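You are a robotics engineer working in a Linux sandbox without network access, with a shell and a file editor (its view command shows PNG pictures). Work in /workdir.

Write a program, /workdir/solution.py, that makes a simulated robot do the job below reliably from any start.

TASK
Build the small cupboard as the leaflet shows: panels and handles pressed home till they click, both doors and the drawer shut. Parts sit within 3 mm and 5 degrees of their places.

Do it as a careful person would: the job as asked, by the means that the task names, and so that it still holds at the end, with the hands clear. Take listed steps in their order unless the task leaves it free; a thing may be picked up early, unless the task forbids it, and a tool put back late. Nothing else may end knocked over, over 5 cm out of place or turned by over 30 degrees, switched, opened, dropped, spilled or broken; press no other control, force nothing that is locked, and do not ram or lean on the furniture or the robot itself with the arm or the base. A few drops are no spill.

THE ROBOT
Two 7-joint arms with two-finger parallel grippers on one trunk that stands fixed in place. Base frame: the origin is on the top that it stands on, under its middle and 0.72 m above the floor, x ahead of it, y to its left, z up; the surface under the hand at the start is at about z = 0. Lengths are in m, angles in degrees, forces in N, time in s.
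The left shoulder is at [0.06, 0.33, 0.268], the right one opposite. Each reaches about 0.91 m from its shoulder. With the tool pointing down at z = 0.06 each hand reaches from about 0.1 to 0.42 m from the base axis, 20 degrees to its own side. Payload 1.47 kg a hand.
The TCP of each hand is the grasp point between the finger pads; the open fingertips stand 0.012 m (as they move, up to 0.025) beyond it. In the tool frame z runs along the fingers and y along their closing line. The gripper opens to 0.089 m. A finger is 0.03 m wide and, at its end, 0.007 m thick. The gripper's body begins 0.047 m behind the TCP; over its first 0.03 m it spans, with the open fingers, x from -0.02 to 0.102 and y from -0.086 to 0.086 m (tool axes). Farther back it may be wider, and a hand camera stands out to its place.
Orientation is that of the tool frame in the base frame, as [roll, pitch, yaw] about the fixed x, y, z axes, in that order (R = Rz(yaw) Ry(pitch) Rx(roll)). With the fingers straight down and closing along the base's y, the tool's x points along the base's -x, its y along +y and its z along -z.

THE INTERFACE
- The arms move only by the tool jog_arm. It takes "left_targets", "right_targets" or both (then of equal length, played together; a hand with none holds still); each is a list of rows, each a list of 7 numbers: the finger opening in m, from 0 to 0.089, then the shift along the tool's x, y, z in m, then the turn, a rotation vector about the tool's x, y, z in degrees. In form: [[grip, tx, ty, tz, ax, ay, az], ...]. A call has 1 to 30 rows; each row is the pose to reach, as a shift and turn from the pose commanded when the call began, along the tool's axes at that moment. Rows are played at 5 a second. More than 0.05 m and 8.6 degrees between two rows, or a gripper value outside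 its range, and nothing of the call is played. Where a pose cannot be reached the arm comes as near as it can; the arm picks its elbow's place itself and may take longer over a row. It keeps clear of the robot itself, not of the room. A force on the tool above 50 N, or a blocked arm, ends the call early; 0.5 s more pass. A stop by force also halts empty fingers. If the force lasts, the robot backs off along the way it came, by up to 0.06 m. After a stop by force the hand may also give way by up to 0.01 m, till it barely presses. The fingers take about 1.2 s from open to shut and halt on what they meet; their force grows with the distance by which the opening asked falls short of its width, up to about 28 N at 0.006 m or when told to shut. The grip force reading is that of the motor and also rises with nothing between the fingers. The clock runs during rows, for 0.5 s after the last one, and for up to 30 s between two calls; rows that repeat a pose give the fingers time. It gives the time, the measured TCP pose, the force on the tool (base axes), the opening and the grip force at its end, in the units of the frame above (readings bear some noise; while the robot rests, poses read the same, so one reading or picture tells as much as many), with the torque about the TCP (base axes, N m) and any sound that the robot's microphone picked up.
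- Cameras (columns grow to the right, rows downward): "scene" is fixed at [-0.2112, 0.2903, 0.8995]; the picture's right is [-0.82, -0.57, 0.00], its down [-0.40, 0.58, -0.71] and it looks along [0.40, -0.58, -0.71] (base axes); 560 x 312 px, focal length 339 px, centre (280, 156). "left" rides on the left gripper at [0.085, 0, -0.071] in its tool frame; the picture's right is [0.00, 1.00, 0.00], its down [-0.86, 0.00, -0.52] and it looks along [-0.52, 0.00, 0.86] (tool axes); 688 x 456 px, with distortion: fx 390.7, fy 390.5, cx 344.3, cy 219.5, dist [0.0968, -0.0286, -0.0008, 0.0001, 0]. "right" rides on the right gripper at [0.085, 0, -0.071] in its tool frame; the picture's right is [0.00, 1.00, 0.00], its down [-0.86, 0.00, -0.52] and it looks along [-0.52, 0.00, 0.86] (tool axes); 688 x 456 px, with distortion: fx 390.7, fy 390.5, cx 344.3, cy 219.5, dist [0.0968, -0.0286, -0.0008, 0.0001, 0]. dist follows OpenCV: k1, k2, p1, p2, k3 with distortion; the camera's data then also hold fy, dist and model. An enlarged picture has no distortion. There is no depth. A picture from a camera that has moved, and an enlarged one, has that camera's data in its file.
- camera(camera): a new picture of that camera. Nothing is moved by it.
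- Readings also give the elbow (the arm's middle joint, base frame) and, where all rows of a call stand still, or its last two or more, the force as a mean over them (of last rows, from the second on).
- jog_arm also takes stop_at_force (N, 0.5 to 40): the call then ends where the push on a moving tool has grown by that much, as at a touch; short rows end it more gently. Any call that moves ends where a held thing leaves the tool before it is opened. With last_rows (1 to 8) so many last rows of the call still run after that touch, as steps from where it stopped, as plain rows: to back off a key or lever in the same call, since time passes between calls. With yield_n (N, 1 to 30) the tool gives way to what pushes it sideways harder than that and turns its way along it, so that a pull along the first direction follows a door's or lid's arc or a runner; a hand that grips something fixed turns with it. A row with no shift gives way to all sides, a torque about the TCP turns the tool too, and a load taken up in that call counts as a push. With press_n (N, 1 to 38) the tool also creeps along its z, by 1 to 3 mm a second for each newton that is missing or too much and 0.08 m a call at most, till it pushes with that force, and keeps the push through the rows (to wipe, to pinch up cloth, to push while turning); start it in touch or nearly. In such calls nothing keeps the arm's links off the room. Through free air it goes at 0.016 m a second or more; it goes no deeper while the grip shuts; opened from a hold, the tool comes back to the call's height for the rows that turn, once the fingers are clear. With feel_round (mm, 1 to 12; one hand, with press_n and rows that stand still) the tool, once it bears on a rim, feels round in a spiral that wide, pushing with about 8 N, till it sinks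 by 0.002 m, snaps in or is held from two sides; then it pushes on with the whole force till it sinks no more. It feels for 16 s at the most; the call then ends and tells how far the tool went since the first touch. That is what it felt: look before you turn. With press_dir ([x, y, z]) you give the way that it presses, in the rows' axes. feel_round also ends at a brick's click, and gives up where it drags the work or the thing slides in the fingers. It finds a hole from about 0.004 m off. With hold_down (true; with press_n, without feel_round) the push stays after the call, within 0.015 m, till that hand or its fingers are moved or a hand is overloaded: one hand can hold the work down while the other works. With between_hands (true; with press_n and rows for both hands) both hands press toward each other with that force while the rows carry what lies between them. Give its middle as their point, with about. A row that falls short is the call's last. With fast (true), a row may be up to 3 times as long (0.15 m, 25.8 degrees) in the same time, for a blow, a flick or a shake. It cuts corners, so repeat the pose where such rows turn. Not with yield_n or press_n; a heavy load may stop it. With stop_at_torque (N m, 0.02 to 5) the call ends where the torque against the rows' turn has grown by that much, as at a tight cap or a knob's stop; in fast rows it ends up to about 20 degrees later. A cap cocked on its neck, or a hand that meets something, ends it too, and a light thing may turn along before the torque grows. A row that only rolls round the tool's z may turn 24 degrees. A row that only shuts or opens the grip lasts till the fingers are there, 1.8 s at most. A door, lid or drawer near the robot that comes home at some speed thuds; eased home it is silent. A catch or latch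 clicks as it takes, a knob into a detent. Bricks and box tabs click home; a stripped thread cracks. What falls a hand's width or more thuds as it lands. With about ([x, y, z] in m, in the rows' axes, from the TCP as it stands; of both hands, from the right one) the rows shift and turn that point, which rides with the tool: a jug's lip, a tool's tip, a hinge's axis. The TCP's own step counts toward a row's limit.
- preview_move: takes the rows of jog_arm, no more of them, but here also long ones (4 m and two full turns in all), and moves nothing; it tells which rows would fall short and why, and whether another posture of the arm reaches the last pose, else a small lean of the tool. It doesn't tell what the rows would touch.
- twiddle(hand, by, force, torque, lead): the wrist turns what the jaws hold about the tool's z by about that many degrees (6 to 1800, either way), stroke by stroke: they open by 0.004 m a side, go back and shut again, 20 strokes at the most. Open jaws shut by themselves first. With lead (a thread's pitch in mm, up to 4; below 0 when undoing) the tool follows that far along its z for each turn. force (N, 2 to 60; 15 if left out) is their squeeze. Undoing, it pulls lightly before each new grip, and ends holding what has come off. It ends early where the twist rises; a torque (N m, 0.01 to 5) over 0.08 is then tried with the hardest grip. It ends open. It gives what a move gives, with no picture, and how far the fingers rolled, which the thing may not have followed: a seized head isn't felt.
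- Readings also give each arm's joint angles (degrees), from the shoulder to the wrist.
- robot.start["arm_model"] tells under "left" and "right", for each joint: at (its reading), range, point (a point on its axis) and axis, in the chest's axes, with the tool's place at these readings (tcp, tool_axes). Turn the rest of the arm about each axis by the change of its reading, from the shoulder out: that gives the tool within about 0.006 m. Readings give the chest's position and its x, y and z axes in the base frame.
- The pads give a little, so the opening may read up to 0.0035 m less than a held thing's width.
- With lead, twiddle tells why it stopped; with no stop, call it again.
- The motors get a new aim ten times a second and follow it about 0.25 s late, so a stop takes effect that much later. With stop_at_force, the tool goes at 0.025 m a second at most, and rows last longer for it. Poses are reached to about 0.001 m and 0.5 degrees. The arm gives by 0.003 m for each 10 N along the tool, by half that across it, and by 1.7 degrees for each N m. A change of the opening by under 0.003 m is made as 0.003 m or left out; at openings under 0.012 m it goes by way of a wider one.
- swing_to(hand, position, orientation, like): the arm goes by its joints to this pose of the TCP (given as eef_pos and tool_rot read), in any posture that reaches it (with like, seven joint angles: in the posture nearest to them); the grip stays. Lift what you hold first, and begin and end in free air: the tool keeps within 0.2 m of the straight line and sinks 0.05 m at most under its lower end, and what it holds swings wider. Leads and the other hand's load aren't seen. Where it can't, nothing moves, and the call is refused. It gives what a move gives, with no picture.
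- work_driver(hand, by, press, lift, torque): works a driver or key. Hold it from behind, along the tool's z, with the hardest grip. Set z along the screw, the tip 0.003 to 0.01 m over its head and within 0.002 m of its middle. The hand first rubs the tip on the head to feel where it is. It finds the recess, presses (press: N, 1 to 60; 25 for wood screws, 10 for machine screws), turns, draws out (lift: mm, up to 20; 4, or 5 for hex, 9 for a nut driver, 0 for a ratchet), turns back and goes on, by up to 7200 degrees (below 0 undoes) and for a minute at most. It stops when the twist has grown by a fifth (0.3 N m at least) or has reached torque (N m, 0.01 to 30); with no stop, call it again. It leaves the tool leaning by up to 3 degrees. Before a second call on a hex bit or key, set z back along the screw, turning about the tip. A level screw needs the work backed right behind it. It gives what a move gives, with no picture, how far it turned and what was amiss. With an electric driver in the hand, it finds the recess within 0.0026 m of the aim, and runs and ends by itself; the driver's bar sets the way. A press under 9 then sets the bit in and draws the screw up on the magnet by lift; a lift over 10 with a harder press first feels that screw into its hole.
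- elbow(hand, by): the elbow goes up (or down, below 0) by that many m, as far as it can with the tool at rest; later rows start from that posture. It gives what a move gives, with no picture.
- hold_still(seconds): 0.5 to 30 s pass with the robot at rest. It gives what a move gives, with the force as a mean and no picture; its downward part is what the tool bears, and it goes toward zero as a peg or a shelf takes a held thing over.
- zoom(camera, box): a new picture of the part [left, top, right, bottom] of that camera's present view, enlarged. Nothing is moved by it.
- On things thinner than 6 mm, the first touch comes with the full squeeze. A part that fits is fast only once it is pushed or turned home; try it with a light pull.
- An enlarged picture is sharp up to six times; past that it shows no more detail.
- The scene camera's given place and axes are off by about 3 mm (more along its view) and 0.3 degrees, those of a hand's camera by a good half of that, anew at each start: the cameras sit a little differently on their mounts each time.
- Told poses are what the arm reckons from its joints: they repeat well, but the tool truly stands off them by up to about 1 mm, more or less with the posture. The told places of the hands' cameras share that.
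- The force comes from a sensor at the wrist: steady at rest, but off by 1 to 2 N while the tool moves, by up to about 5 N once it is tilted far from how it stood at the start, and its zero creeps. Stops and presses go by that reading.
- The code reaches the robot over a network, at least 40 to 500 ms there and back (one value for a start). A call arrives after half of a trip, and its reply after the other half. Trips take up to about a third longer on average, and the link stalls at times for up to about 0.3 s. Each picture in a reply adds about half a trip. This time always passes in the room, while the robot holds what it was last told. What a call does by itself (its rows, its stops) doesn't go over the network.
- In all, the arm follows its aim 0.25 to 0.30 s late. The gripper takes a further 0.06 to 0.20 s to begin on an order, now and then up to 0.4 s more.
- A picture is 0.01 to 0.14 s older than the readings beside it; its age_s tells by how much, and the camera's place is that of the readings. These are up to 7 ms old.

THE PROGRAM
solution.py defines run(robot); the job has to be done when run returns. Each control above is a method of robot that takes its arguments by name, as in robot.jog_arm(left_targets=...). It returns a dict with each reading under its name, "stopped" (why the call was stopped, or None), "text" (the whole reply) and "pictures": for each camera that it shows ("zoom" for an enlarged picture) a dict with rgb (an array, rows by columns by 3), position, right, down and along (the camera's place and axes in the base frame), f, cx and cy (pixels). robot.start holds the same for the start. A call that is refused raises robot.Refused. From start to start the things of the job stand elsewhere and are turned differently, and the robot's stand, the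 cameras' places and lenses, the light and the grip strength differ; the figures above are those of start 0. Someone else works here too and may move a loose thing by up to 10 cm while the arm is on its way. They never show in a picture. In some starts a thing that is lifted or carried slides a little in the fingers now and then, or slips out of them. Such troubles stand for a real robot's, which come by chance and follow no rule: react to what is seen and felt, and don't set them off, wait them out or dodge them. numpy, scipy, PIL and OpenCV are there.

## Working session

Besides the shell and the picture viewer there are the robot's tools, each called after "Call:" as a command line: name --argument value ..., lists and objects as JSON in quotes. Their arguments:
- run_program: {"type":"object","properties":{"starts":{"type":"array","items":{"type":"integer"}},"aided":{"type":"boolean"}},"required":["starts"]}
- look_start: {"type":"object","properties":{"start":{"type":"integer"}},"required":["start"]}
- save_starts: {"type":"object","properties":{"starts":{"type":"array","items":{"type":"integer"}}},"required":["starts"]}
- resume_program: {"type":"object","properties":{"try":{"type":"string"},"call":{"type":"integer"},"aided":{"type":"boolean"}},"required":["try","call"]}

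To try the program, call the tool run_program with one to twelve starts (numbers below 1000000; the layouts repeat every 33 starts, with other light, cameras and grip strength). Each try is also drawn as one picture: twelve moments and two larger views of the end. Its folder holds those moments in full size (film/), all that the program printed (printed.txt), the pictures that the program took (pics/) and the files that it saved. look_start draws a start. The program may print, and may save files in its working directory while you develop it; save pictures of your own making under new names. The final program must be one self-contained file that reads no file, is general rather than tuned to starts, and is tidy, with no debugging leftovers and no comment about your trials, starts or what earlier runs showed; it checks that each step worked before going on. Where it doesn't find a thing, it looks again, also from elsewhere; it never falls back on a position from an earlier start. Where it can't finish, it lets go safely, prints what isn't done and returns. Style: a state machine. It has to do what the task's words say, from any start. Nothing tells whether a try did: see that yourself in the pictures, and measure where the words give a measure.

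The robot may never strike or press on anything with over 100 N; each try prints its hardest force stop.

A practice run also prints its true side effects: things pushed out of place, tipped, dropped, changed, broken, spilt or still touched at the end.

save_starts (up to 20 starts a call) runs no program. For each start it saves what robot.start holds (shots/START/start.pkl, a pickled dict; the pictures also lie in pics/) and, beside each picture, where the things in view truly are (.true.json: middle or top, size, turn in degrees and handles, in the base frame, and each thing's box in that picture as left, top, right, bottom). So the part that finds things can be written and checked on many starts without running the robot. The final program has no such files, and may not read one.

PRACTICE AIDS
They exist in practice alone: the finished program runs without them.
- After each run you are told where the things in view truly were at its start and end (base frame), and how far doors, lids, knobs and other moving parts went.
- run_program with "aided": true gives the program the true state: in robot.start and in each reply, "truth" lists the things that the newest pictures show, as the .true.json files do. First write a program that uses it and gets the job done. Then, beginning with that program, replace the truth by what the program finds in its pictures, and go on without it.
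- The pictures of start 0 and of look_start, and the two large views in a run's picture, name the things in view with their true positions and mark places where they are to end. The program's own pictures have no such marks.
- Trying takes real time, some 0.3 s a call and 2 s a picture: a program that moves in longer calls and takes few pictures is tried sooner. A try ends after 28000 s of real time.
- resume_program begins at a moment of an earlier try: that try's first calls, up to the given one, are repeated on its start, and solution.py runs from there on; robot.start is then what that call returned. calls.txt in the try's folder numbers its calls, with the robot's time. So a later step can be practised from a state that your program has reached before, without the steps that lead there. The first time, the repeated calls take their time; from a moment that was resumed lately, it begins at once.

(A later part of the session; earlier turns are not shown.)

```bash
cd /workdir; cat src/06_world.py src/07_sight.py
```

```text
# ---------------------------------------------------------------- the room, and moving about in it

MAST = solids_of(rod((0, 0, -50), (0, 0, 20), 45),
                 *[rod((-20 * k, 0, 100 * k), (-20 * k - 35, 0, 100 * k + 175), 28) for k in range(7)])
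OPEN = 0.04


@dataclass(eq=False)
class Thing:
    """Something on the table. `pocket` is its frame in the insert while it stands there."""
    kind: Kind
    pose: np.ndarray
    pocket: np.ndarray = None
    lost: bool = False
    seen_by: Arm = None

    @property
    def solids(self):
        return moved(self.kind.shape.solids, self.pose)

    @property
    def corners(self):
        return apply(self.pose, self.kind.shape.corners)

    @property
    def middle(self):
        return apply(self.pose, self.kind.shape.middle)

    def surroundings(self, margin):
        return self.corners + margin * unit(self.corners - self.middle)


@dataclass
class Load:
    """A thing in the hand; `seat` is its frame in the tool's, `origin` where it was taken from."""
    thing: Thing
    grasp: Grasp
    seat: np.ndarray
    origin: np.ndarray


def looking(target, distance, azimuth, tilt=31.15):
    """The tool's pose for a camera that looks at the target from the given side."""
    camera = frame(target) @ turn("z", azimuth) @ turn("y", tilt) @ shift(z=distance)
    return camera @ turn("x", 180) @ turn("z", 90) @ inverse(CAMERA)


def around(arm, azimuth, distance):
    """A point on the table, by its bearing and distance from an arm's base."""
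    return apply(flat(*arm.shoulder[:2], azimuth), (distance, 0, 0))


class World:
    """The arms and the things around them. Plans and makes moves that touch nothing."""

    def __init__(self, robot):
        self.arms = self.left, self.right = Arm(robot, "left"), Arm(robot, "right")
        self.things = []
        self.fixed = TABLE
        self.floor = 0.27
        self.random = np.random.default_rng(0)
        self.parked = {}
        for arm, azimuth in zip(self.arms, (150, -150)):
            aside = frame(around(arm, azimuth, 0.38) + 0.3 * UP) @ turn("z", azimuth + 180) @ DOWN
            self.parked[arm] = arm.postures(aside)[0]

    def other(self, arm):
        return self.left if arm is self.right else self.right

    def standing(self, without=()):
        return [thing for thing in self.things if thing not in without and not any(a.holds(thing) for a in self.arms)]

    def obstacles(self, arm, without=(), planning=False):
        """All that an arm has to avoid. For planning, the other arm counts as parked unless it presents its load."""
        other = self.other(arm)
        joints = self.parked[other] if planning and not other.presenting else other.joints
        hand = moved(other.hand(), other.frames(joints)[7])
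        robot = grown(np.vstack([MAST, other.links(joints), hand[:HAND_SIZE]]), SELF_GAP)
        load = [] if any(map(other.holds, without)) else [hand[HAND_SIZE:]]
        return np.vstack([self.fixed, robot, *load, *[thing.solids for thing in self.standing(without)]])

    def view(self, arm, points=None):
        """A picture from where the hand is: of these points, or of all that its camera sees."""
        other = self.other(arm)
        fingers = np.vstack([moved(finger_solids(each.width), each.pose) for each in (arm, other)])
        bodies = np.vstack([MAST, arm.links(arm.joints)[:3], other.links(other.joints), moved(PALM, other.pose)])
        if points is not None:
            rays = np.linspace((arm.pose @ CAMERA)[:3, 3], (points[:, None] + points) / 2, 16).reshape(-1, 3)
            bodies = bodies[distances(rays, bodies).min(0) < 0.015]
        return View(arm.picture(points), arm.lens, fingers, bodies)

    def follow(self, arm, poses, hand, obstacles, like=None, caution=1.0):
        """Joint angles that take the arm through these poses in one posture with its links clear, or None."""
        choices = cache(lambda k: arm.postures(poses[k]))
        for first in choices(0)[:12] if like is None else nearest(choices(0), like, 60)[:6]:
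            chain = [first]
            while len(chain) < len(poses) and len(following := nearest(choices(len(chain)), chain[-1], 45)):
                chain.append(following[0])
            if len(chain) == len(poses) and arm.fits(np.array(chain), hand, obstacles, caution):
                return chain
        return None

    def way_out(self, arm, pose, joints, obstacles):
        """Poses that lead from a pose up, and away from a shoulder, till the hand is in the open; and the
        posture there."""
        hand, poses = arm.hand(), [pose]
        away = min([(pose[:3, 3] - each.shoulder) * [1, 1, 0] for each in self.arms], key=np.linalg.norm)
        for _ in range(14):
            solids = moved(hand, poses[-1])
            low, room = lowest(solids) < self.floor, clearance(solids, obstacles, OPEN + MM)
            if not low and room > OPEN and arm.fits(joints, hand, obstacles, 2):
                break
            ways = (UP, unit(away)) if low or np.linalg.norm(away) > 0.25 else (unit(away), UP)
            for following in (frame(0.025 * way) @ poses[-1] for way in ways):
                if (clearance(moved(hand, following), obstacles) > min(room - MM, 3 * MM)
                        and (chain := self.follow(arm, [following], hand, obstacles, joints, 0.7))):
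                    poses, joints = poses + [following], chain[0]
                    break
            else:
                break
        return poses, joints

    def route(self, arm, end, obstacles):
        """Postures through which the arm can swing to the given one. Except close to the two ends, the
        hand stays above all low things and well away from the others."""
        hand, start = arm.hand(), arm.joints
        ends = arm.frames(np.array([start, end]))[7]
        lows = [lowest(moved(hand, pose)) for pose in ends]
        caution = next((c for c in (1.6, 1.2, 0.8) if arm.fits(np.array([start, end]), hand, obstacles, c + 0.2)), 0.3)

        def free(a, b):
            joints = np.linspace(a, b, int(np.max(np.abs(b - a) / [3, 3, 3, 3, 5, 5, 10])) + 2)[1:]
            tools = arm.frames(joints)[7]
            away = np.linalg.norm(tools[:, None, :3, 3] - ends[:, :3, 3], axis=2)
            solids = grown(moved(hand, tools), np.repeat(np.minimum(0.3 * away.min(1), 0.8 * OPEN), len(hand)))
            tools[:, 2, 3] -= np.minimum(self.floor, np.min(lows + 0.4 * away, 1)) - 0.015
            return (lowest(moved(hand, tools)) > 0 and clearance(solids, obstacles, MM) > 0
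                    and arm.fits(joints, hand, obstacles, caution))

        trees = [[start]], [[end]]
        tips = [tree[0] for tree in trees]
        for attempt in range(300):
            if len(tips) == 2 and free(tips[0][-1], tips[1][-1]):
                stops, way = tips[0] + tips[1][::-1], [start]
                while len(stops) > 1:
                    stops = stops[next((k for k in range(len(stops) - 1, 1, -1) if free(stops[0], stops[k])), 1):]
                    way.append(stops[0])
                return way
            detour = self.random.normal([0, -1, 0, 0, 0, 0, 0], [1, 0.7, 0.7, 1, 1, 1, 1]) * min(8 + attempt, 45)
            if attempt < 120:       # these detours keep the tool's tilt
                detour[2], detour[4], detour[5] = 0, 0, -detour[1] - detour[3]
            target = np.clip(start + self.random.uniform() * (end - start) + detour, *arm.limits)
            tips = []
            for tree in trees:
                branch = min(tree, key=lambda branch: np.abs(branch[-1] - target).sum())
                steps = (branch[-1] + share * (target - branch[-1]) for share in (1, 0.5, 0.2))
                if (step := next((step for step in steps if free(branch[-1], step)), None)) is not None:
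                    tree.append(branch + [step])
                    tips.append(tree[-1])
        raise Trouble(f"the {arm.side} arm finds no free way")

    def travel(self, arm, goal, like=None, alone=True):
        """Takes the hand to the goal: straight if that is near and free, else up, over and down."""
        if alone and not self.other(arm).presenting:
            self.park(self.other(arm))
        obstacles, hand = self.obstacles(arm), arm.hand()
        distance, angle = gap(arm.aim, goal)
        if distance < 0.16 and angle < 35 and (like is None or np.abs(like - arm.joints).max() < 45):
            way = line(arm.aim, goal)
            if clearance(moved(hand, way), obstacles) > 0.004 and self.follow(arm, way, hand, obstacles, arm.joints):
                return arm.slide(goal)
        if not (chain := (self.follow(arm, [goal], hand, obstacles, like)
                          or self.follow(arm, [goal], hand, obstacles, like, 0.5))):
            raise Trouble(f"the {arm.side} arm cannot get there")
        coming, end = self.way_out(arm, goal, chain[0], obstacles)
        if leaving := self.way_out(arm, arm.aim, arm.joints, obstacles)[0][1:]:
            arm.trace(leaving)
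        for _ in range(3):
            if (all(arm.swing(joints, coming[-1] if joints is end else None)
                    for joints in self.route(arm, end, obstacles)[1:])
                    or arm.aim is coming[-1] and self.follow(arm, coming[::-1], hand, obstacles, arm.joints, 0.5)):
                return arm.trace(coming[-2::-1]) if len(coming) > 1 else None
        raise Trouble(f"the {arm.side} arm does not take the planned posture")

    def spread(self, arm, opening):
        """Sets the empty fingers, after backing out of a spot that is too tight for that."""
        obstacles = self.obstacles(arm)
        if abs(opening - arm.opening) > MM and clearance(moved(hand_solids(opening), arm.aim), obstacles) < 0.012:
            arm.trace(self.way_out(arm, arm.aim, arm.joints, obstacles)[0])
        arm.grip(opening)

    def park(self, arm):
        """Puts an arm aside, if need be after the other one."""
        if np.abs(arm.joints - self.parked[arm]).max() > 20:
            for mover in (arm, self.other(arm), arm):
                with suppress(Trouble):
                    self.travel(mover, mover.frames(self.parked[mover])[7], self.parked[mover], alone=False)
                    if mover is arm:
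                        return
            raise Trouble(f"the {arm.side} arm cannot get out of the way")


# ---------------------------------------------------------------- finding things

BOARDS = (PLINTH, SHELF, TOP)
ROUGH = (6, 3, 2)
CELL = 10 * MM
SEEN = 0.62
ALL_SIDES = (20, 110, 200, 290)
FRONT = (290, 250, 320, 220)
FROM_ABOVE = ((31.15, 0), (12, 0), (45, 0.02), (45, 0.12))
FROM_ASIDE = ((55, 0.03), (55, 0.12), (45, 0.04), (45, 0.14), (35, 0.1))
IN_POCKET = (0.2, 0.15, 0, 0.5, 0, 0.15)
IN_HAND = (0.7, 0.1, 1.0, 0, 1.3, 0)
SWINGING = solids_of(box(89, (-100, -47), (23, 198), "dark"))       # where doors and drawer may stand ajar


def square(centre, half):
    return centre[:2] + half * np.array(list(product(BOTH, BOTH)))


class Sight(World):
    """Finds the things with the hand cameras and keeps track of them."""

    def __init__(self, robot):
        super().__init__(robot)
        self.table = self.bare = self.insert = self.cupboard = None

    # ---- the first look over the table

    def overview(self, height=0.6, offset=0):
        """Pictures of the whole table within reach, from above. A camera's first one shows its shut fingers,
        whose black sets the colour balance."""
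        views = []
        for arm, azimuths in ((self.left, (-40, 5)), (self.right, (50, 5, -40, -85))):
            for azimuth in np.add(azimuths, offset):
                with suppress(Trouble):
                    self.spread(arm, 0 if arm.lens.balance is None else WIDE)
                    self.travel(arm, looking(around(arm, azimuth, 0.375), height, azimuth, -3))
                    views.append(self.view(arm))
        if not views:
            raise Trouble("the table cannot be looked over")
        return views

    def map_room(self, views):
        """Finds the table's outline, its bare wood and the leaflet."""
        grid = ground((-0.3, -1.1), (1.1, 0.9), CELL / 2)
        wood = cv2.morphologyEx(np.uint8(evidence(views, "wood", grid) > 0.5), cv2.MORPH_OPEN, np.ones((7, 7)))
        hull = ConvexHull(grid[wood > 0][:, :2])
        self.table = hull.points[hull.vertices]
        inland = np.max(np.insert(grid[..., :2], 2, 1, axis=2) @ hull.equations.T, 2) < -0.04
        self.bare = grid[::2, ::2], wood[::2, ::2]
        white = np.uint8((evidence(views, "grey", grid) > 0) & inland)
        found = [(0.3, None)]
        for contour in cv2.findContours(white, cv2.RETR_EXTERNAL, cv2.CHAIN_APPROX_SIMPLE)[0]:
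            ring = np.array([grid[i, j] for j, i in cv2.approxPolyDP(cv2.convexHull(contour), 3, True)[:, 0]])
            for a, b in zip(ring, np.roll(ring, -1, 0)):
                if np.linalg.norm(b - a) > 0.3 and np.cross(b - a, a)[2] > 0:
                    guess = flat(*(a + b)[:2] / 2, np.degrees(np.arctan2(*(b - a)[1::-1]))) @ LEAFLET_REST
                    found.append(fit(LEAFLET.shape, guess, views, MAST, reaches=(24, 12, 6, 4))[::-1])
        leaflet = max(found, key=by_merit)[1]
        wall = self.table[:, 0].max() / MM + 30
        self.fixed = np.vstack([TABLE, solids_of(box((wall, wall + 500), 2000, (0, 2000)))])
        if leaflet is not None:
            self.things.append(Thing(LEAFLET, leaflet))
            back = leaflet @ shift(z=0.282) @ turn("x", 40)
            self.fixed = np.vstack([self.fixed, moved(solids_of(box(210, (0, 3), (-282, 0))), back)])
            self.floor = 0.15

    def candidates(self, kinds, views, region, without=(), count=3, rests=None, reaches=ROUGH):
        """The likeliest things of these kinds in a region of the table, the best first, each with its merit."""
        others, found = self.blockers(*without), []
        doubt = 0.03 if all(view.lens.calibrated for view in views) else 0.2
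        for kind in kinds:
            guesses = [guess for rest in rests or kind.rests()
                       for guess in search(kind.shape, rest, views, region, others, count)]
            for score, guess in sorted(guesses, key=by_merit, reverse=True)[:2 * count]:
                if score > 0.3:
                    pose, share = fit(kind.shape, guess, views, others, (1, 1, doubt, 0, 0, 1), reaches=reaches)
                    merit = (score + share + agreement(kind.shape, pose, views, others, 0.6)) / 3
                    found.append((merit, Thing(kind, shift(z=(guess - pose)[2, 3]) @ pose)))
        return sorted(found, key=by_merit, reverse=True)

    def count(self, kind):
        return sum(thing.kind is kind for thing in self.things)

    def vacant(self, thing):
        return all(clearance(thing.solids, other.solids) > -3 * MM for other in self.standing([thing]))

    def survey(self, attempt):
        """Looks the table over, and tells the names of the parts that are still missing."""
        views = self.overview(0.6 - 0.04 * attempt, 12 * attempt * (-1) ** attempt)
        if not self.count(LEAFLET):
            self.map_room(views)
        upright = [np.eye(4)]
        if self.insert is None:
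            for merit, rack in self.candidates([FULL_RACK], views, self.table, (), 2, upright)[:1]:
                if merit > 0.5:
                    self.insert = Thing(INSERT, rack.pose)
                    self.things += [self.insert] + [Thing(kind, rack.pose @ pocket, pocket) for kind, pocket in POCKETS]
        for kind, number in ((DRAWER, 1), (HANDLE, 1), (CLIP, 2)):
            if self.count(kind) < number:
                rests = None if attempt or kind is HANDLE else upright
                for merit, thing in self.candidates([kind], views, self.table, (), 4 * number, rests):
                    if merit > 0.48 and self.count(kind) < number and self.vacant(thing):
                        self.things.append(thing)
        boards = []
        for merit, board in self.candidates([PLAIN_BOARD], views, self.table, (), 10, upright):
            if merit > 0.45 and self.vacant(board):
                self.things.append(board)
                boards.append(board)
        for board in boards:
            if not all(map(self.count, BOARDS)):
                with suppress(Trouble):
                    self.recognise(board)
        self.things = [thing for thing in self.things if thing.kind is not PLAIN_BOARD]
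        self.cupboard = next((thing for thing in self.things if thing.kind is PLINTH), None)
        grid, bare = self.bare
        for thing in self.things:
            if thing.kind.grasps and thing.pocket is None:
                bare[distances(grid.reshape(-1, 3), thing.solids).min(1).reshape(bare.shape) < 0.03] = 1
        wanted = [*RACKED, *BOARDS, DRAWER, HANDLE, CLIP, CLIP]
        return sorted({kind.name for kind in wanted if self.count(kind) < wanted.count(kind)})

    def recognise(self, board):
        """Looks at a board from one side after the other, until it is plain which it is and how it lies."""
        views = []
        for vantage in self.vantages(board)[:3]:
            views.append(self.look(*vantage, board.surroundings(0.035)))
            found = self.candidates(BOARDS, views, square(board.middle, 0.03), [board], 2, [np.eye(4)], (5, 2.5, 1.2))
            if not found or found[0][0] < 0.5:
                return
            merit, best = found[0]
            rivals = [m for m, rival in found if rival.kind is not best.kind or gap(rival.pose, best.pose)[1] > 20]
            if merit > max(0.85 - 0.05 * len(views), 0.06 + max(rivals, default=0)) and not self.count(best.kind):
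                board.kind, board.pose = best.kind, best.pose
                return

    # ---- close looks

    def vantages(self, thing, arms=None, distance=None, sides=ALL_SIDES):
        """Arms and poses for a close look at a thing from these sides, the easiest first."""
        corners = thing.corners
        target, slants = np.r_[thing.middle[:2], max(corners[:, 2].max() - 0.03, 0.01)], FROM_ABOVE
        if sides is FRONT and target[2] > 0.15:
            target, slants = thing.middle, FROM_ASIDE
        distance = distance or np.clip(0.14 + 0.8 * np.ptp(corners[:, :2], axis=0).max(), 0.2, 0.31)
        found = []
        for arm, side in product(arms or self.arms, sides):
            obstacles, hand = self.obstacles(arm, planning=True), arm.hand() if arm.load else hand_solids(WIDE)
            for tilt, farther in slants:
                pose = looking(target, distance + farther, yaw_of(thing.pose) + side, tilt)
                chain = clearance(moved(hand, pose), obstacles) > 0.02 and self.follow(arm, [pose], hand, obstacles)
                if chain:
                    effort = np.abs(chain[0] - arm.joints).max() / 200 + strain(chain[0]) + (tilt != slants[0][0])
                    found.append((effort + (abs(side % 180 - 90) > 45), arm, pose, chain[0]))
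                    break
        return [entry[1:] for entry in sorted(found, key=by_merit)]

    def go_looking(self, arm, pose, joints):
        if not arm.load:
            self.spread(arm, WIDE)
        self.travel(arm, pose, joints)

    def look(self, arm, pose, joints, points=None):
        self.go_looking(arm, pose, joints)
        return self.view(arm, points)

    def circle(self, vantages, points=None, count=3):
        """Pictures from several of these vantages, all by the arm that has the most of them."""
        arms, views = [arm for arm, _, _ in vantages], []
        best = max(arms, key=lambda arm: min(arms.count(arm), count), default=None)
        for vantage in sorted([v for v in vantages if v[0] is best][:count], key=lambda vantage: vantage[2][6]):
            with suppress(Trouble):
                views.append(self.look(*vantage, points))
        return best, views

    def blockers(self, *without):
        """The solids that may hide things: of the other things, and of fingers that hold something."""
        fingers = [moved(finger_solids(arm.width)[:4], arm.pose) for arm in self.arms if arm.load]
        return np.vstack([MAST, *fingers, *[thing.solids for thing in self.things if thing not in without]])

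    def whole(self, thing):
        """A thing's shape, the insert's with what stands in it, and the solids of all else."""
        if thing is not self.insert:
            return thing.kind.shape, self.blockers(thing)
        racked = [other for other in self.standing() if other.pocket is not None]
        members = [(other.kind, other.pocket) for other in racked if not other.lost]
        return joined([(INSERT, np.eye(4))] + members, 6), self.blockers(thing, *racked)

    def note(self, thing, pose, arm=None):
        """Takes a new pose for a thing, and for what stands in its pockets."""
        for other in self.things:
            if thing is self.insert and other.pocket is not None:
                other.pose = pose @ inverse(thing.pose) @ other.pose
        thing.pose, thing.seen_by, thing.lost = pose, arm, False

    def calibrate(self, arm):
        """Finds how the camera sits on its mount, from pictures of one board from all sides."""
        options = [(self.vantages(thing, [arm]), thing) for thing in self.standing()
                   if thing is self.cupboard or thing.kind in BOARDS]
        vantages, thing = max(options, key=lambda option: (min(len(option[0]), 3), option[1] is self.cupboard))
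        views = self.circle(vantages, thing.corners, 4)[1]
        if len(views) > 1:
            shape, others = self.whole(thing)
            pose, share = fit(shape, thing.pose, views, others, reaches=(8, 5, 3, 2, 1, 0.6), calibrate=True)
            if share < 0.6:
                arm.lens.mount[:] = 0
                self.find(thing)
                raise Trouble(f"the {thing.kind.name} was not where it had been")
            self.note(thing, pose, arm if thing is self.cupboard else None)
        arm.lens.calibrated = True

    def observe(self, thing, arm, enough=SEEN):
        """Fits a thing to a new picture from where the hand is. Gives the picture if it matches well enough."""
        handed = self.other(arm).holds(thing)
        view = self.view(arm, thing.surroundings(0.035 if handed else 0.003 if thing.seen_by else 0.015))
        shape, others = self.whole(thing)
        if handed:
            merit, pose = locate(shape, thing.pose, [view], others, IN_HAND, self.other(arm).pose @ mm(z=15))
        elif thing.pocket is None:
            merit, pose = locate(shape, thing.pose, [view], others)
            if merit < SEEN and thing is self.cupboard:
                merit, pose = locate(shape, thing.pose, [view], np.vstack([others, moved(SWINGING, thing.pose)]))
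        else:
            upright = self.insert.pose @ thing.pocket
            merit, pose = locate(shape, upright, [view], others, IN_POCKET, upright)
        if merit > SEEN:
            self.note(thing, pose, arm)
        return view if merit > enough else None

    def inspect(self, thing, vantages):
        """Measures where a thing stands from one of the first vantages, and gives the picture."""
        for arm, pose, joints in vantages[:3]:
            self.go_looking(arm, pose, joints)
            if view := self.observe(thing, arm):
                return view
        thing.lost = True
        raise Trouble(f"the {thing.kind.name} is not where it was")

    # ---- things that were moved or dropped

    def find(self, thing):
        """Searches for a thing that is not where it was: close by first, then over the whole table."""
        last, bulky = thing.pose, thing in (self.cupboard, self.insert)
        thing.pocket = thing.seen_by = None
        shape, others = self.whole(thing)
        last = settled(shape, last, others)
        for attempt in range(4):
            if attempt < 2:
                spot = Thing(PLAIN_BOARD, flat(*last[:2, 3], 45 * attempt))
                views = self.circle(self.vantages(spot, distance=0.45 + 0.1 * attempt))[1]
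                guesses = views and [pinpoint(shape, last, 0.25 + 0.15 * attempt, views, others, bulky)]
            else:
                views = self.overview(0.68 - 0.04 * attempt, 12 * (attempt - 2))
                found = self.candidates([thing.kind], views, self.table, [thing], 3, [np.eye(4)] if bulky else None)
                guesses = [(merit - 0.3 * gap(guess.pose, last)[0], guess.pose) for merit, guess in found[:4]]
            if any(merit > 0.4 and self.confirm(thing, pose, bulky) for merit, pose in guesses):
                return
            self.note(thing, last)
            thing.lost = True
        raise Impasse(f"the {thing.kind.name} is not to be found")

    def confirm(self, thing, guess, upright):
        """Looks closely from several sides at where a thing seems to be, and tells whether it is there."""
        self.note(thing, guess)
        arm, views = self.circle(self.vantages(thing), thing.surroundings(0.03))
        if not views:
            return False
        kind, (shape, others) = thing.kind, self.whole(thing)
        merit, pose = pinpoint(shape, guess, 0.06, views, others, upright)
        thing.pocket = self.pocket_at(kind, pose)
        if thing.pocket is None and not upright:
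            leaning = merit - 0.2 / len(views), pose
            merit, pose = max(leaning, lying(kind, apply(pose, shape.middle), views, others), key=by_merit)
        self.note(thing, pose, arm)
        for twin in self.standing([thing]):
            if twin.kind is kind and np.linalg.norm(twin.middle - thing.middle) < 15 * MM:
                return False
        return merit > SEEN - (0.15 if upright else 0.05)

    def pocket_at(self, kind, pose):
        """The frame of the pocket in which a part stands at this pose, or None."""
        return next((pocket for pocket in pockets_for(kind)
                     if np.all(np.less(gap(self.insert.pose @ pocket, pose), (6 * MM, 15)))), None)
```

```bash
cd /workdir; cat src/08_plan.py
```

```text
# ---------------------------------------------------------------- the leaflet's steps, and which hand takes what

@dataclass(eq=False)
class Step:
    """One part's step. Shifts are from its seat, in the cupboard's axes."""
    kind: Kind
    seat: np.ndarray                                    # its frame in the cupboard
    way: tuple                                          # the shifts through which it comes
    ledge: np.ndarray                                   # a shift at which it would rest beside its seat
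    spots: tuple                                        # its points (mm) on which fingertips can press it home
    push: float = 0.0                                   # how hard it is pushed in the hand, if it clicks
    short: np.ndarray = field(default_factory=shift)    # the shift at which the hand leaves it
    pokes: int = 0


def steps_of_leaflet():
    def lowered(x, y, high=45, ledge=8):
        return (mm(x, y, high), mm(x, y, ledge + 6), mm(z=ledge + 6)), mm(x, y, ledge)

    def panels(back, side, z, top):
        return [Step(back, mm(0, 52, z), *lowered(7, 0), [(0, 0, top + 8)], 32),
                *[Step(side, mm(82 * s, 0, z) @ turn("z", 90), *lowered(0, -7, top + 40), [(0, 0, top + 8)], 32)
                  for s in BOTH]]

    return [*panels(TALL_BACK, TALL_SIDE, 22, 100),
            *[Step(kind, mm(43 * s, -53, 22), *lowered(7 * s, -4, 140), [(-25 * s, -5, 45), (-25 * s, -23, 78)])
              for kind, s in zip(DOORS, BOTH)],
            *[Step(CLIP, mm(25.75 * s, -53, 102.4), *lowered(24 * s, 7, 50, 19), [(0, 0, 18)], 32) for s in BOTH],
            Step(SHELF, mm(z=122), *lowered(0, 7), [(0, 30, 30), (-75, 0, 22), (75, 0, 22)], 42),
            *panels(LOW_BACK, LOW_SIDE, 144, 55),
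            Step(TOP, mm(z=199), *lowered(0, 7), [(0, 45, 14), (-72, 0, 14), (72, 0, 14)], 42),
            Step(HANDLE, mm(z=223), *lowered(7, 0), [(0, 0, 40), (-30, 0, 40), (30, 0, 40)], 25),
            Step(DRAWER, mm(0, -57.5, 144), (mm(0, -125, 25), mm(0, -117, 1.5)), None,
                 [(0, 0, 44), (0, -19.5, 22)], short=mm(y=-37.5))]


@dataclass
class Move:
    """One carry: of what, by which arm and grasp, from which posture to which, and to where. `then` is the
    carry by the other hand, if that takes the thing over in the air."""
    thing: Thing
    arm: Arm
    grasp: Grasp
    taking: np.ndarray
    putting: np.ndarray
    goal: np.ndarray
    cost: float
    final: bool = False
    then: "Move" = None


LOW = (mm(z=8),)
TURNS = (0, -20, 20, -45, 45, -90, 90)
SCOOP = 40           # the slope at which a fingertip can touch the table
BACKING = np.array([mm(z=-back) for back in (0, 50, 100)])


@cache
def compatible(*pair):
    """Whether two hands have room for these grasps on a part at the same time."""
    return clearance(*[moved(hand_solids(grasp.opening), grasp.tool @ BACKING) for grasp in pair]) > SELF_GAP + 4 * MM


class Planner(Sight):
    """Chooses arms and grasps, and places to set a part down where it has to be taken anew."""

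    def __init__(self, robot):
        super().__init__(robot)
        self.failures = Counter()
        self.meeting = cache(self.meeting)

    def holds(self, thing, pose, way=(mm(z=60),), exact=False, among=None):
        """The arms and grasps that can take or leave a thing at a pose, each with its cost and posture."""
        result, usable = {}, [grasp for grasp in among or thing.kind.grasps if not exact or grasp.cost < MAKESHIFT]
        for arm in self.arms:
            obstacles = self.obstacles(arm, [thing], planning=True)
            if pose is not thing.pose and clearance(moved(thing.kind.shape.solids, way[0] @ pose), obstacles) < 5 * MM:
                continue
            for grasp in usable:
                tool, hand = pose @ grasp.tool, hand_solids(grasp.opening)
                poses = [tool, tool @ mm(z=-25), tool @ mm(z=-50), *[T @ tool for T in way[::-1]]]
                solids = moved(hand, poses)
                if lowest(solids) > 0.5 * MM and clearance(solids, obstacles) > 0.5 * MM:
                    loaded = np.vstack([hand, moved(thing.kind.shape.solids, inverse(grasp.tool))])
                    chain = self.follow(arm, [tool, *poses[2:]], loaded, obstacles)
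                    if chain:
                        result[arm, grasp] = (grasp.cost + max(map(strain, chain)), chain[0])
        return result

    def clearings(self, thing):
        """Points of bare table with room for a part: one handy for each arm, and one for both."""
        grid, bare = self.bare
        radius = np.linalg.norm(np.ptp(thing.kind.shape.bounds, axis=0)) / 2
        room = cv2.distanceTransform(np.pad(bare[1:-1, 1:-1], 1), cv2.DIST_L2, 5) * CELL
        spots, room = grid[room > radius], room[room > radius]
        room = np.minimum(room, distances(spots, self.blockers(thing)).min(1) - 0.01)
        spots, room = spots[room > radius], room[room > radius]
        reaches = [np.linalg.norm(spots[:, :2] - arm.shoulder[:2], axis=1) for arm in self.arms]
        costs = (*[abs(reach - 0.38) for reach in reaches], 2 * np.maximum(*reaches))
        return spots[list({np.argmin(cost - 2 * np.minimum(room, 0.12)) for cost in costs if len(cost)})]

    def layovers(self, thing):
        """Poses in which a part can be left for a while: in a free pocket, on the cupboard or on bare table."""
        taken = [other.pocket for other in self.standing([thing]) if other.pocket is not None]
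        poses = [self.insert.pose @ pocket for pocket in pockets_for(thing.kind)
                 if all(gap(pocket, other)[0] > MM for other in taken)]
        if thing.kind is HANDLE and self.cupboard.kind.shape.bounds[1, 2] > 0.2:
            poses += [self.cupboard.pose @ turn("z", yaw) @ mm(0, 74 if yaw % 180 else 44, 213) @ twin
                      for yaw in (0, 90, 180, 270) for twin in HANDLE.twins]
        return poses + [thing.kind.laid(rest @ twin, spot, yaw) for spot, rest, twin, yaw in product(
            self.clearings(thing), thing.kind.rests(), thing.kind.twins, range(0, 360, 45))]

    def seats(self, thing, step):
        """The ways of holding a part at its seat, for each of the turns that leave it the same."""
        axes = frame(rotation=self.cupboard.pose[:3, :3])
        way = [axes @ T @ inverse(axes @ step.short) for T in step.way]
        poses = [self.cupboard.pose @ step.short @ step.seat @ twin for twin in thing.kind.twins]
        return [(pose, self.holds(thing, pose, way, exact=True)) for pose in poses]

    def meeting(self, thing, giver, given, taken):
        """A pose in the air in which a thing can pass from one grasp to the other, with both postures; or None."""
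        arms = giver, self.other(giver)
        ways, hands = zip(*[(grasp.tool @ BACKING, hand_solids(grasp.opening)) for grasp in (given, taken)])
        across = unit((ways[1][2] - ways[0][2])[:3, 3]) * np.sign(arms[1].shoulder[1])
        aligned = frame(rotation=Rotation.align_vectors([Y], [across])[0].as_matrix())
        turns = [turn("z", yaw) @ turn("y", roll) @ aligned for yaw in (0, -35, 35) for roll in range(0, 360, 45)]
        turns.sort(key=lambda T: (T @ (given.tool + taken.tool))[2, 2])
        obstacles = [self.obstacles(arm, [thing], planning=True) for arm in arms]
        for T, place in product(turns[:15], ((0.36, 0, 0.3), (0.32, 0, 0.42))):
            pose = frame(place) @ T @ frame(-(given.tool + taken.tool)[:3, 3] / 2)
            chains = [clearance(moved(np.vstack([hand, moved(thing.kind.shape.solids, inverse(way[0]))]), pose @ way),
                                near) > 0.025 and self.follow(arm, pose @ way, hand, near)
                      for arm, hand, way, near in zip(arms, hands, ways, obstacles)]
            if all(chain and strain(chain[0]) < 1.5 for chain in chains):
                return pose, chains[0][0], chains[1][0]
        return None

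    def cheapest(self, thing, holds, targets):
        """The easiest carry from a set of holds to one of the (pose, holds) targets, by one hand if that can
        be done and else by both; or None."""
        pairs = [(cost + more + 0.2 * (last[0] is not self.cupboard.seen_by) + 5 * (first != last)
                  + 0.5 * sum(self.failures[thing, arm, grasp] for arm, grasp in {first, last}),
                  first, last, taking, putting, goal)
                 for first, (cost, taking) in holds.items() for goal, there in targets
                 for last, (more, putting) in there.items()
                 if first == last or first[0] is not last[0] and compatible(first[1], last[1])]
        for cost, first, last, taking, putting, goal in sorted(pairs, key=by_merit)[:100]:
            if first == last:
                return Move(thing, *first, taking, putting, goal, cost)
            if meeting := self.meeting(thing, *first, last[1]):
                pose, giving, receiving = meeting
                return Move(thing, *first, taking, giving, pose, cost, then=Move(thing, *last, receiving, putting, goal, 0))
        return None

    def plan(self, thing, step):
        """The next carry that brings a part towards its seat, or None."""
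        self.meeting.cache_clear()
        here, targets, stations, offers = self.holds(thing, thing.pose), self.seats(thing, step), [], []
        blocked = not here and clearance(thing.solids, self.cupboard.solids, 0.2) < 0.1
        if move := self.make_way(thing, step, np.inf if blocked else least(targets)):
            return move
        for hops in range(4 if here else 0):
            if move := self.cheapest(thing, here, targets):
                (move.then or move).final = hops == 0
                offers.append(move)
            if offers and (hops or not move.then):
                return min(offers, key=lambda offer: offer.cost)
            stations = stations or [(pose, self.holds(thing, pose, exact=self.pocket_at(thing.kind, pose) is not None))
                                    for pose in self.layovers(thing)]
            targets = [(pose, {key: (cost + move.cost + 2, joints) for key, (cost, joints) in holds.items()})
                       for pose, holds in stations if (move := self.cheapest(thing, holds, targets))]
        return None

    def scoops(self, board):
        """The ways of standing an upside-down board on its edge, each with its cost, arm, side, grasp, first
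        posture and poses of the tool: before the near edge, under it, at the pinch, and on up."""
        solids, others, hand = board.kind.shape.solids, self.blockers(board), hand_solids(WIDE)
        *halves, thickness = solids[0, 12:15] * [1, 1, 2]
        for yaw in (0, 90, 180, 270) if board.kind in BOARDS and tilt_of(board.pose) > 150 else ():
            face, half = turn("z", yaw) @ shift(z=thickness), halves[yaw % 180 == 0]
            far, *near = apply(board.pose @ face, [(0, -half, 0), (-0.016, half, 0), (0.016, half, 0)])
            pivot, edge = flat(*far[:2], yaw_of(board.pose @ face) + 180), np.r_[np.mean(near, 0)[:2], np.min(near, 0)[2]]
            bite = min((edge[2] - 5.7 * MM) / np.sin(np.radians(SCOOP)), 0.02)
            way = pivot @ turn("x", np.linspace(SCOOP, 90, 6)) @ shift(y=half) @ DOWN @ inverse(face)
            way[:, 2, 3] += np.linspace(0, 4 * MM, 6)
            pinches = grasps(apply(face, (0, half, -thickness / 2)) / MM, -face[:3, 1], Z, thickness / MM, bite / MM)
            for arm, grasp in product(self.arms, pinches if bite > 2.5 * MM and far[2] < 0.02 else ()):
                pinch, lift = way[0] @ grasp.tool, -way[0][:3, 2]
                touching = pinch[:3, 3] - lift * WIDE / 2 + pinch[:3, 2] * (fingertips(WIDE) - bite)
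                under = frame(edge - touching - 4 * MM * pivot[:3, 1]) @ pinch
                pushed = frame((under - pinch)[:3, 3] - lift * (under - pinch)[2, 3] / lift[2]) @ way
                poses = [frame((bite + 0.012) * pivot[:3, 1] + 0.015 * UP) @ under, under, *(pushed @ grasp.tool)]
                obstacles = self.obstacles(arm, [board], planning=True)
                if (clearance(moved(hand, poses), obstacles) > -0.5 * MM
                        and clearance(moved(solids, pushed), others) > min(clearance(board.solids, others), 0) - 2 * MM
                        and (chain := self.follow(arm, poses, hand, obstacles))):
                    cost = max(map(strain, chain)) + 20 * half - 100 * bite + self.failures[board, arm, yaw]
                    yield cost, arm, yaw, grasp, chain[0], poses

    def runs(self, thing):
        """The free ways along which a part can be dragged, each with its cost and heading. The best ones end
        where a hand can take it."""
        start, solids, (grid, bare) = thing.pose, thing.solids, self.bare
        others = np.vstack([self.blockers(thing), *[arm.links(arm.joints)[:1] for arm in self.arms]])
        for heading, length in product(turn("z", np.arange(0, 360, 30)), (0.04, 0.08, 0.13)):
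            run = -length * heading[:3, 1]
            rooms = [clearance(moved(solids, frame(share * run)), others, 0.1) for share in np.linspace(0, 1, 6)]
            ahead = np.linalg.norm(grid[..., :2] - (thing.middle + run)[:2], axis=2) < 0.06
            if min(rooms) > min(rooms[0], 0.01) - 2 * MM and bare[ahead].sum() > 0.7 * np.pi * (0.06 / CELL) ** 2:
                thing.pose = frame(run) @ start
                ways = len(self.holds(thing, thing.pose)) + len(list(self.scoops(thing)))
                thing.pose = start
                yield 0.3 * length - rooms[-1] + 1 / (1 + 3 * min(ways, 4)), run, heading

    def cramped(self, step):
        """A cost for the cupboard, or the drawer's run, being so near a shoulder that this would sweep over it."""
        run = solids_of(box(90, (-180 if step.kind is DRAWER else -60, 60), (0, 20)))
        axes = np.array([around(arm, 0, 0) for arm in self.arms])
        return 30 * max(0, 0.165 - distances(axes, moved(run, self.cupboard.pose)).min())

    def make_way(self, thing, step, effort):
        """The smallest move of the cupboard after which the work on it is easy, or at least possible; or None."""
        cupboard, start, effort = self.cupboard, self.cupboard.pose, effort + self.cramped(step)
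        if effort < 1.5 or effort < np.inf and step.kind in (RIGHT_DOOR, CLIP, SHELF):
            return None
        obstacles, shifts = self.obstacles(self.left, [cupboard], planning=True), np.arange(-4, 5) * 0.025
        goals = [shift(x, y) @ start @ turn("z", yaw) for x, y, yaw in product(shifts, shifts, TURNS) if x or y or yaw]
        goals.sort(key=lambda goal: np.dot(gap(goal, start), (25, 1 / 30))
                   - 60 * clearance(moved(PLAIN_BOARD.shape.solids, goal), self.blockers(cupboard), 0.05))
        best, tries = (max(1.0, effort - 1), None), 60
        for goal in goals if self.holds(cupboard, start, LOW) else ():
            cupboard.pose = goal
            way = np.array([mm(z=10) @ T for T in line(start, goal, 0.01)])
            if (self.cramped(step) + 0.2 > best[0] or clearance(moved(cupboard.kind.shape.solids, way), obstacles) < 5 * MM
                    or not self.holds(thing, thing.pose)):
                continue
            bother, tries = least(self.seats(thing, step)) + self.cramped(step), tries - 1
            if bother < best[0]:
                along, there = self.holds(cupboard, start, way[::-2] @ inverse(start)), self.holds(cupboard, goal, LOW)
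                best = (bother, move) if (move := self.cheapest(cupboard, along, [(goal, there)])) else best
            if best[0] < 1 or (tries < 0 and best[0] < np.inf):
                break
        cupboard.pose = start
        return best[1]


def least(targets):
    """The lowest cost among (pose, holds) pairs."""
    return min((cost for _, holds in targets for cost, _ in holds.values()), default=np.inf)


def assembly(steps):
    """The cupboard after these steps. It can be lifted by the parts that are snapped into it."""
    holds = [replace(grasp, tool=step.seat @ grasp.tool) for step in steps if step.push and step.kind is not CLIP
             for grasp in step.kind.grasps if grasp.tool[2, 2] < -0.8]
    return Kind("cupboard", joined([(PLINTH, np.eye(4))] + [(step.kind, step.seat) for step in steps]), holds)
```

```bash
cd /workdir; sed -n 1,290p src/09_build.py
```

```text
# ---------------------------------------------------------------- handling the parts

ENTERED = 4.5 * MM
AROUND = sorted(product(np.arange(-2, 3) * 1.8, np.arange(-2, 3) * 1.6), key=np.linalg.norm)
HARDEST = 46


class Hands(Planner):
    """Takes, puts down and presses."""

    def take(self, move):
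        """Looks at the thing from behind its grasp, grips it, and lifts it clear or has the other hand let go."""
        thing, arm, grasp, giver = move.thing, move.arm, move.grasp, self.other(move.arm)
        self.spread(arm, grasp.opening)
        for _ in range(2):
            expected = thing.pose
            self.approach(arm, thing, grasp, move.taking)
            if not self.observe(thing, arm, 0.35 if thing.seen_by else SEEN) and not giver.presenting:
                thing.lost, self.insert.lost = True, thing.pocket is not None
                raise Trouble(f"the {thing.kind.name} is not where it was")
            if gap(expected, thing.pose)[0] < 6 * MM:
                break
        tool, thing.seen_by = thing.pose @ grasp.tool, None
        above = thing.corners[:, 2].max() + 8 * MM - lowest(moved(arm.hand(), tool))
        near = tool @ shift(z=-np.clip(above / max(-tool[2, 2], 0.5), 0.015, 0.05))
        if clearance(moved(arm.hand(), [near, tool]), self.obstacles(arm, [thing])) < -1.5 * MM:
            raise Trouble(f"the {thing.kind.name} has to be taken in another way")
        arm.settle(near)
        if arm.feel(frame((arm.aim - near)[:3, 3]) @ tool, 4, 4 * MM) and gap(arm.pose, tool)[0] > 2.5 * MM:
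            arm.slide(near)
            raise Trouble(f"something is in the way of the fingers at the {thing.kind.name}")
        arm.grip(0)
        if abs(arm.width - grasp.width) > 3 * MM:
            arm.grip(grasp.opening)
            arm.slide(near)
            raise Trouble(f"the fingers missed the {thing.kind.name}")
        off = inverse(arm.pose) @ tool
        seat = shift(off[0, 3], 0, off[2, 3]) @ turn("y", np.degrees(rotation_vector(off)[1])) @ inverse(grasp.tool)
        arm.load = Load(thing, grasp, seat, None if giver.presenting else thing.pose)
        if giver.presenting:
            self.let_go(giver)
        elif thing is self.cupboard:
            arm.slide(LOW[0] @ arm.aim, 2 * MM)
        else:
            way, thing.pocket = UP if thing.pocket is None else thing.pose[:3, 2], None
            arm.slide(frame(way * 0.035) @ arm.aim, 8 * MM)

    def approach(self, arm, thing, grasp, joints):
        """Goes to where the camera sees the thing well: backed off from the grasp, and beside a thin thing."""
        tool, hand = thing.pose @ grasp.tool, arm.hand()
        size = np.ptp(apply(inverse(tool), thing.corners)[:, :2], axis=0)
        obstacles = self.obstacles(arm, planning=True)
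        aside = np.sign(self.insert.pose[:3, 1] @ tool[:3, 1]) * 0.06 * (size[1] < 0.025 < size[0] / 2)
        for back, side in product((0.085 + 0.7 * size.min(), 0.085, 0.05), (-aside, aside, 0)):
            pose = tool @ shift(0, side, -back)
            chain = self.follow(arm, [tool, tool @ shift(z=-back / 2), pose], hand, obstacles, joints)
            if chain and clearance(moved(hand, pose), obstacles) > (5 * MM if side else 0):
                return self.travel(arm, pose, chain[-1])
        raise Trouble(f"the {arm.side} arm cannot get at the {thing.kind.name}")

    def look_across(self, arm):
        """Has the other camera measure how far the load has slid between the fingers."""
        load, thing, other = arm.load, arm.load.thing, self.other(arm)
        middle, obstacles, hand = thing.middle, self.obstacles(other), hand_solids(WIDE)
        screens, offers = np.vstack([arm.links(arm.joints), MAST, *[each.solids for each in self.standing()]]), []
        for azimuth, tilt, distance in product(range(0, 360, 15), (70, 55), (0.27, 0.36, 0.48)):
            vantage = looking(middle, distance, azimuth, tilt)
            eye = (vantage @ CAMERA)[:3, 3]
            facing = abs(unit(eye - middle) @ arm.pose[:3, 1])
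            if (facing > 0.4 and distances(np.linspace(middle, eye, 12)[2:], screens).min() > 0.035
                    and clearance(moved(hand, vantage), obstacles) > 0.03
                    and (chain := self.follow(other, [vantage], hand, obstacles))):
                offers.append((strain(chain[0]) + distance - 4 * facing, vantage, chain[0]))
        self.spread(other, WIDE)
        for _, vantage, joints in sorted(offers, key=by_merit)[:6]:
            with suppress(Trouble):
                self.travel(other, vantage, joints, alone=False)
                break
        else:
            return
        self.observe(thing, other)
        seat = inverse(arm.pose) @ thing.pose
        seat = shift(y=(load.seat - seat)[1, 3]) @ seat
        if np.abs(apply(seat - load.seat, thing.kind.shape.corners)).max() > 2.5 * MM:
            load.seat = seat
        self.park(other)

    def lower(self, arm, goal, shifts):
        """Lets the load sink to the goal, shifted this way and that till it gets there. Gives what the
        force read before the touch, or None."""
        for x, y in shifts:
            arm.settle(arm.holding(mm(z=14) @ goal @ mm(x, y)))
            rest, arm.heard = arm.force, ""
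            for force in (3.5, 6, 8):
                touched = arm.feel(shift(z=-arm.height(goal) - 5 * MM) @ arm.aim, force)
                if not touched or not 2.5 * MM < arm.height(goal) < 6.5 * MM:
                    break
            if touched and (arm.height(goal) < ENTERED or "snap" in arm.heard):
                return rest
            if not touched:
                break
        arm.slide(mm(z=14 - arm.height(goal) / MM) @ arm.aim)
        return None

    def sound(self, arm, ledge):
        """Lowers the load onto a ledge, to learn how far it has slid down between the fingers."""
        above = mm(z=6) @ ledge
        if arm.feel(arm.holding(above), 3, 4 * MM) or arm.feel(arm.holding(mm(z=-4) @ ledge), 2.5):
            slid = arm.height(ledge)
            if MM < slid < 0.04:
                arm.load.seat = inverse(arm.pose) @ shift(z=-slid) @ arm.pose @ arm.load.seat
        arm.slide(arm.holding(above) if arm.height(above) < 0 else mm(z=6) @ arm.aim)

    def let_go(self, arm):
        """Opens the fingers and backs off."""
        load, arm.load, arm.presenting = arm.load, None, False
        load.thing.seen_by = None
        arm.grip(load.grasp.opening)
        arm.slide(arm.aim @ mm(z=-50), 10 * MM)

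    def put_down(self, arm, goal, joints=None):
        """Sets the load down on the table, in a pocket or on the cupboard."""
        thing = arm.load.thing
        pocket = self.pocket_at(thing.kind, goal)
        if thing is self.cupboard:
            arm.slide(arm.holding(LOW[0] @ goal), 8 * MM)
        else:
            self.travel(arm, arm.holding(mm(z=60) @ goal @ mm(y=0 if pocket is None else 9)), joints)
        if pocket is not None:
            goal = self.insert.pose @ pocket
            for shifts in (AROUND[:9], AROUND):
                self.sound(arm, goal @ mm(0, 9, 10.4) @ shift(z=-thing.kind.shape.bounds[0, 2]))
                arm.slide(arm.holding(mm(z=24) @ goal))
                if not arm.feel(arm.holding(mm(z=14) @ goal), 4) and self.lower(arm, goal, shifts) is not None:
                    break
                arm.slide(arm.holding(mm(z=140) @ goal), 0.015)
                self.look_across(arm)
            else:
                raise Trouble(f"the {thing.kind.name} does not go into its pocket")
        elif thing is self.cupboard or not arm.feel(arm.holding(mm(z=14) @ goal), 4, 4 * MM):
            arm.feel(arm.holding(mm(z=-4) @ goal), 2.5)
        thing.pose, thing.pocket = shift(*(arm.pose @ arm.load.seat - goal)[:2, 3]) @ goal, pocket
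        self.let_go(arm)

    def lay_aside(self, arm):
        """Lets the load go on bare table, as low as the grasp allows; failing that, on what is under it."""
        thing, kind, obstacles = arm.load.thing, arm.load.thing.kind, self.obstacles(arm, planning=True)
        hand = np.vstack([hand_solids(arm.load.grasp.opening), arm.hand()[HAND_SIZE:]])
        rests = [turn("x", tilt) @ turn("z", yaw) @ rest @ twin for tilt, yaw, rest, twin in product(
            (0, 45, 65, 90), (0, 90, 180, 270), kind.rests() if thing is not self.cupboard else (), kind.twins)]
        rests = [shift(z=MM - lowest(moved(hand, arm.holding(rest)))) @ rest for rest in rests]
        rests.sort(key=lambda rest: apply(rest, kind.shape.middle)[2] + 3 * lowest(moved(kind.shape.solids, rest)))
        for rest, spot, yaw in product(rests[:10], self.clearings(thing), range(0, 360, 45)):
            tools = [arm.holding(mm(z=z) @ kind.laid(rest, spot, yaw)) for z in (60, 0)]
            if clearance(moved(hand, tools), obstacles) > 0 and (chain := self.follow(arm, tools, hand, obstacles)):
                with suppress(Trouble):
                    self.travel(arm, tools[0], chain[0])
                break
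        arm.feel(shift(z=-lowest(moved(hand, arm.aim)) - 4 * MM) @ arm.aim, 3, 3 * MM)
        thing.lost = True
        self.let_go(arm)

    def press(self, arm, most, rest):
        """Pushes down ever harder till it clicks, keeps the push straight, and eases it again. `rest` is
        what the force read before the touch."""
        start = arm.pose
        for force in np.linspace(most / 5, most, 5):
            goal = frame(-arm.give((UP * force - arm.force + rest) * [0.5, 0.5, 1])) @ arm.aim
            if "snap" in arm.heard or gap(arm.pose, start)[0] > 0.015 or not arm.jog(line(arm.aim, goal, MM) + [goal]):
                break
        arm.jog([frame(arm.give(arm.force - rest)) @ arm.aim] * 2)
        return "snap" in arm.heard

    def point_at(self, thing, spot, way, run=0.0, leans=(0,), heading=None):
        """Brings the shut fingers of a hand 12 mm before a spot that is to be touched along `way` and moved
        by `run`, and gives that arm. The hand leans about the x axis of the cupboard, or of `heading`."""
        hand, offers = hand_solids(0), []
        tip = apply(shift(z=fingertips(0)), corners_of(np.array([[-16, -7, 0], [16, 7, 0]]) * MM))
        heading = frame(rotation=self.cupboard.pose[:3, :3]) if heading is None else heading
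        for arm, lean, yaw in product(self.arms, leans, (0, 90, 180, 270)):
            tool = heading @ turn("x", lean) @ turn("z", yaw) @ DOWN
            ends = apply(tool, tip)
            tool[:3, 3] = spot - ends[ends @ way > np.max(ends @ way) - MM].mean(0)
            poses = [frame(ahead) @ tool for ahead in (-12 * MM * way, -4 * MM * way, run - 2 * MM * way)]
            obstacles = self.obstacles(arm, [thing], planning=True)
            room = min(clearance(moved(hand, poses), obstacles), clearance(moved(hand, poses[:2]), thing.solids))
            if room > MM and (chain := self.follow(arm, poses, hand, obstacles)):
                effort = strain(chain[0]) + np.abs(chain[0] - arm.joints).max() / 200
                offers.append((effort + (arm is not self.cupboard.seen_by), arm, poses[0], chain[0]))
        if not offers:
            return None
        _, arm, start, joints = min(offers, key=by_merit)
        self.spread(arm, 0)
        self.travel(arm, start, joints)
        arm.settle(start)
        return arm


# ---------------------------------------------------------------- the state machine

PATIENCE = 12


class Builder(Hands):
    """Each state is a method that does its part of the work and gives the next state."""

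    def __init__(self, robot):
        super().__init__(robot)
        self.steps, self.done = steps_of_leaflet(), []
        self.surveyed, self.checked = False, True
        self.part = self.move = self.twin = self.placed = None
        self.troubles, self.misses = Counter(), 0

    def run(self):
        state = self.choose
        while state:
            try:
                state = state()
            except (Trouble, Slip) as trouble:
                print(f"Trouble: {trouble}.")
                self.troubles[len(self.done)] += trouble.weight
                if self.move:
                    self.failures[self.move.thing, self.move.arm, self.move.grasp] += 1
                state = self.recover if self.troubles[len(self.done)] < PATIENCE else None
        self.finish()

    @property
    def step(self):
        return self.steps[0]

    def seat(self, offset=np.eye(4)):
        """Where the part is to go, moved by `offset` in the cupboard's axes."""
        return self.cupboard.pose @ offset @ self.step.seat @ self.twin

    def choose(self):
        if not self.surveyed:
            return self.look_around
        if any(thing.lost for thing in self.things):
            return self.search
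        if self.placed:
            return self.press_home if self.step.push else self.shut
        if not self.checked:
            return self.check
        if not self.steps:
            return None
        seat = (self.cupboard.pose @ self.step.seat)[:3, 3]
        self.part = min([thing for thing in self.things if thing.kind is self.step.kind],
                        key=lambda thing: (thing.pocket is not None, np.linalg.norm(thing.middle - seat)))
        if move := self.plan(self.part, self.step):
            self.move = move
        return self.measure if move else self.rescue

    def rescue(self):
        """Takes a part that lies badly by whatever grasp fits, and lays it on bare table."""
        part, others, offers = self.part, self.blockers(self.part), []
        if part.pocket is not None:
            raise Impasse(f"no hand can bring the {part.kind.name} to its seat")
        if any(self.scoops(part)):
            return self.upend
        downward = [grasp for grasp in spare_grasps(part.kind) if (part.pose @ grasp.tool)[2, 2] < 0]
        for (arm, grasp), (cost, joints) in self.holds(part, part.pose, among=downward).items():
            room = clearance(moved(hand_solids(grasp.opening), part.pose @ grasp.tool @ BACKING), others, 6 * MM)
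            cost += 2 * self.failures[part, arm, grasp] - 0.5 * room / MM
            offers.append((cost, Move(part, arm, grasp, joints, None, None, cost)))
        if not offers:
            return self.drag
        self.move = min(offers, key=by_merit)[1]
        self.take(self.move)
        self.lay_aside(self.move.arm)
        raise Trouble(f"the {part.kind.name} lay so badly that it had to be laid out anew")

    def upend(self):
        """Stands a board that lies upside down on its far edge: one finger goes under the near edge and lifts
        it, till the hand can pinch the board and turn it up."""
        part = self.part
        _, arm, yaw, grasp, joints, (hover, under, *way) = min(self.scoops(part), key=by_merit)
        self.failures[part, arm, yaw] += 1
        self.spread(arm, WIDE)
        self.travel(arm, hover, joints)
        part.lost = True
        arm.feel(shift(z=-lowest(moved(arm.hand(), hover)) - 4 * MM) @ hover, 2.5)
        level = shift(z=lowest(moved(arm.hand(), arm.pose)))
        arm.trace([level @ shift(z=(under - hover)[2, 3]) @ hover, level @ under, level @ way[0]], 2.5 * MM)
        arm.grip(0)
        if abs(arm.width - grasp.width) > 3 * MM:
            arm.slide(arm.aim @ mm(z=-30))
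            raise Trouble(f"the fingers missed the {part.kind.name}")
        arm.load = Load(part, grasp, inverse(grasp.tool), None)
        arm.trace(way, 6 * MM)
        arm.feel(mm(z=-25) @ arm.aim, 2.5)
```

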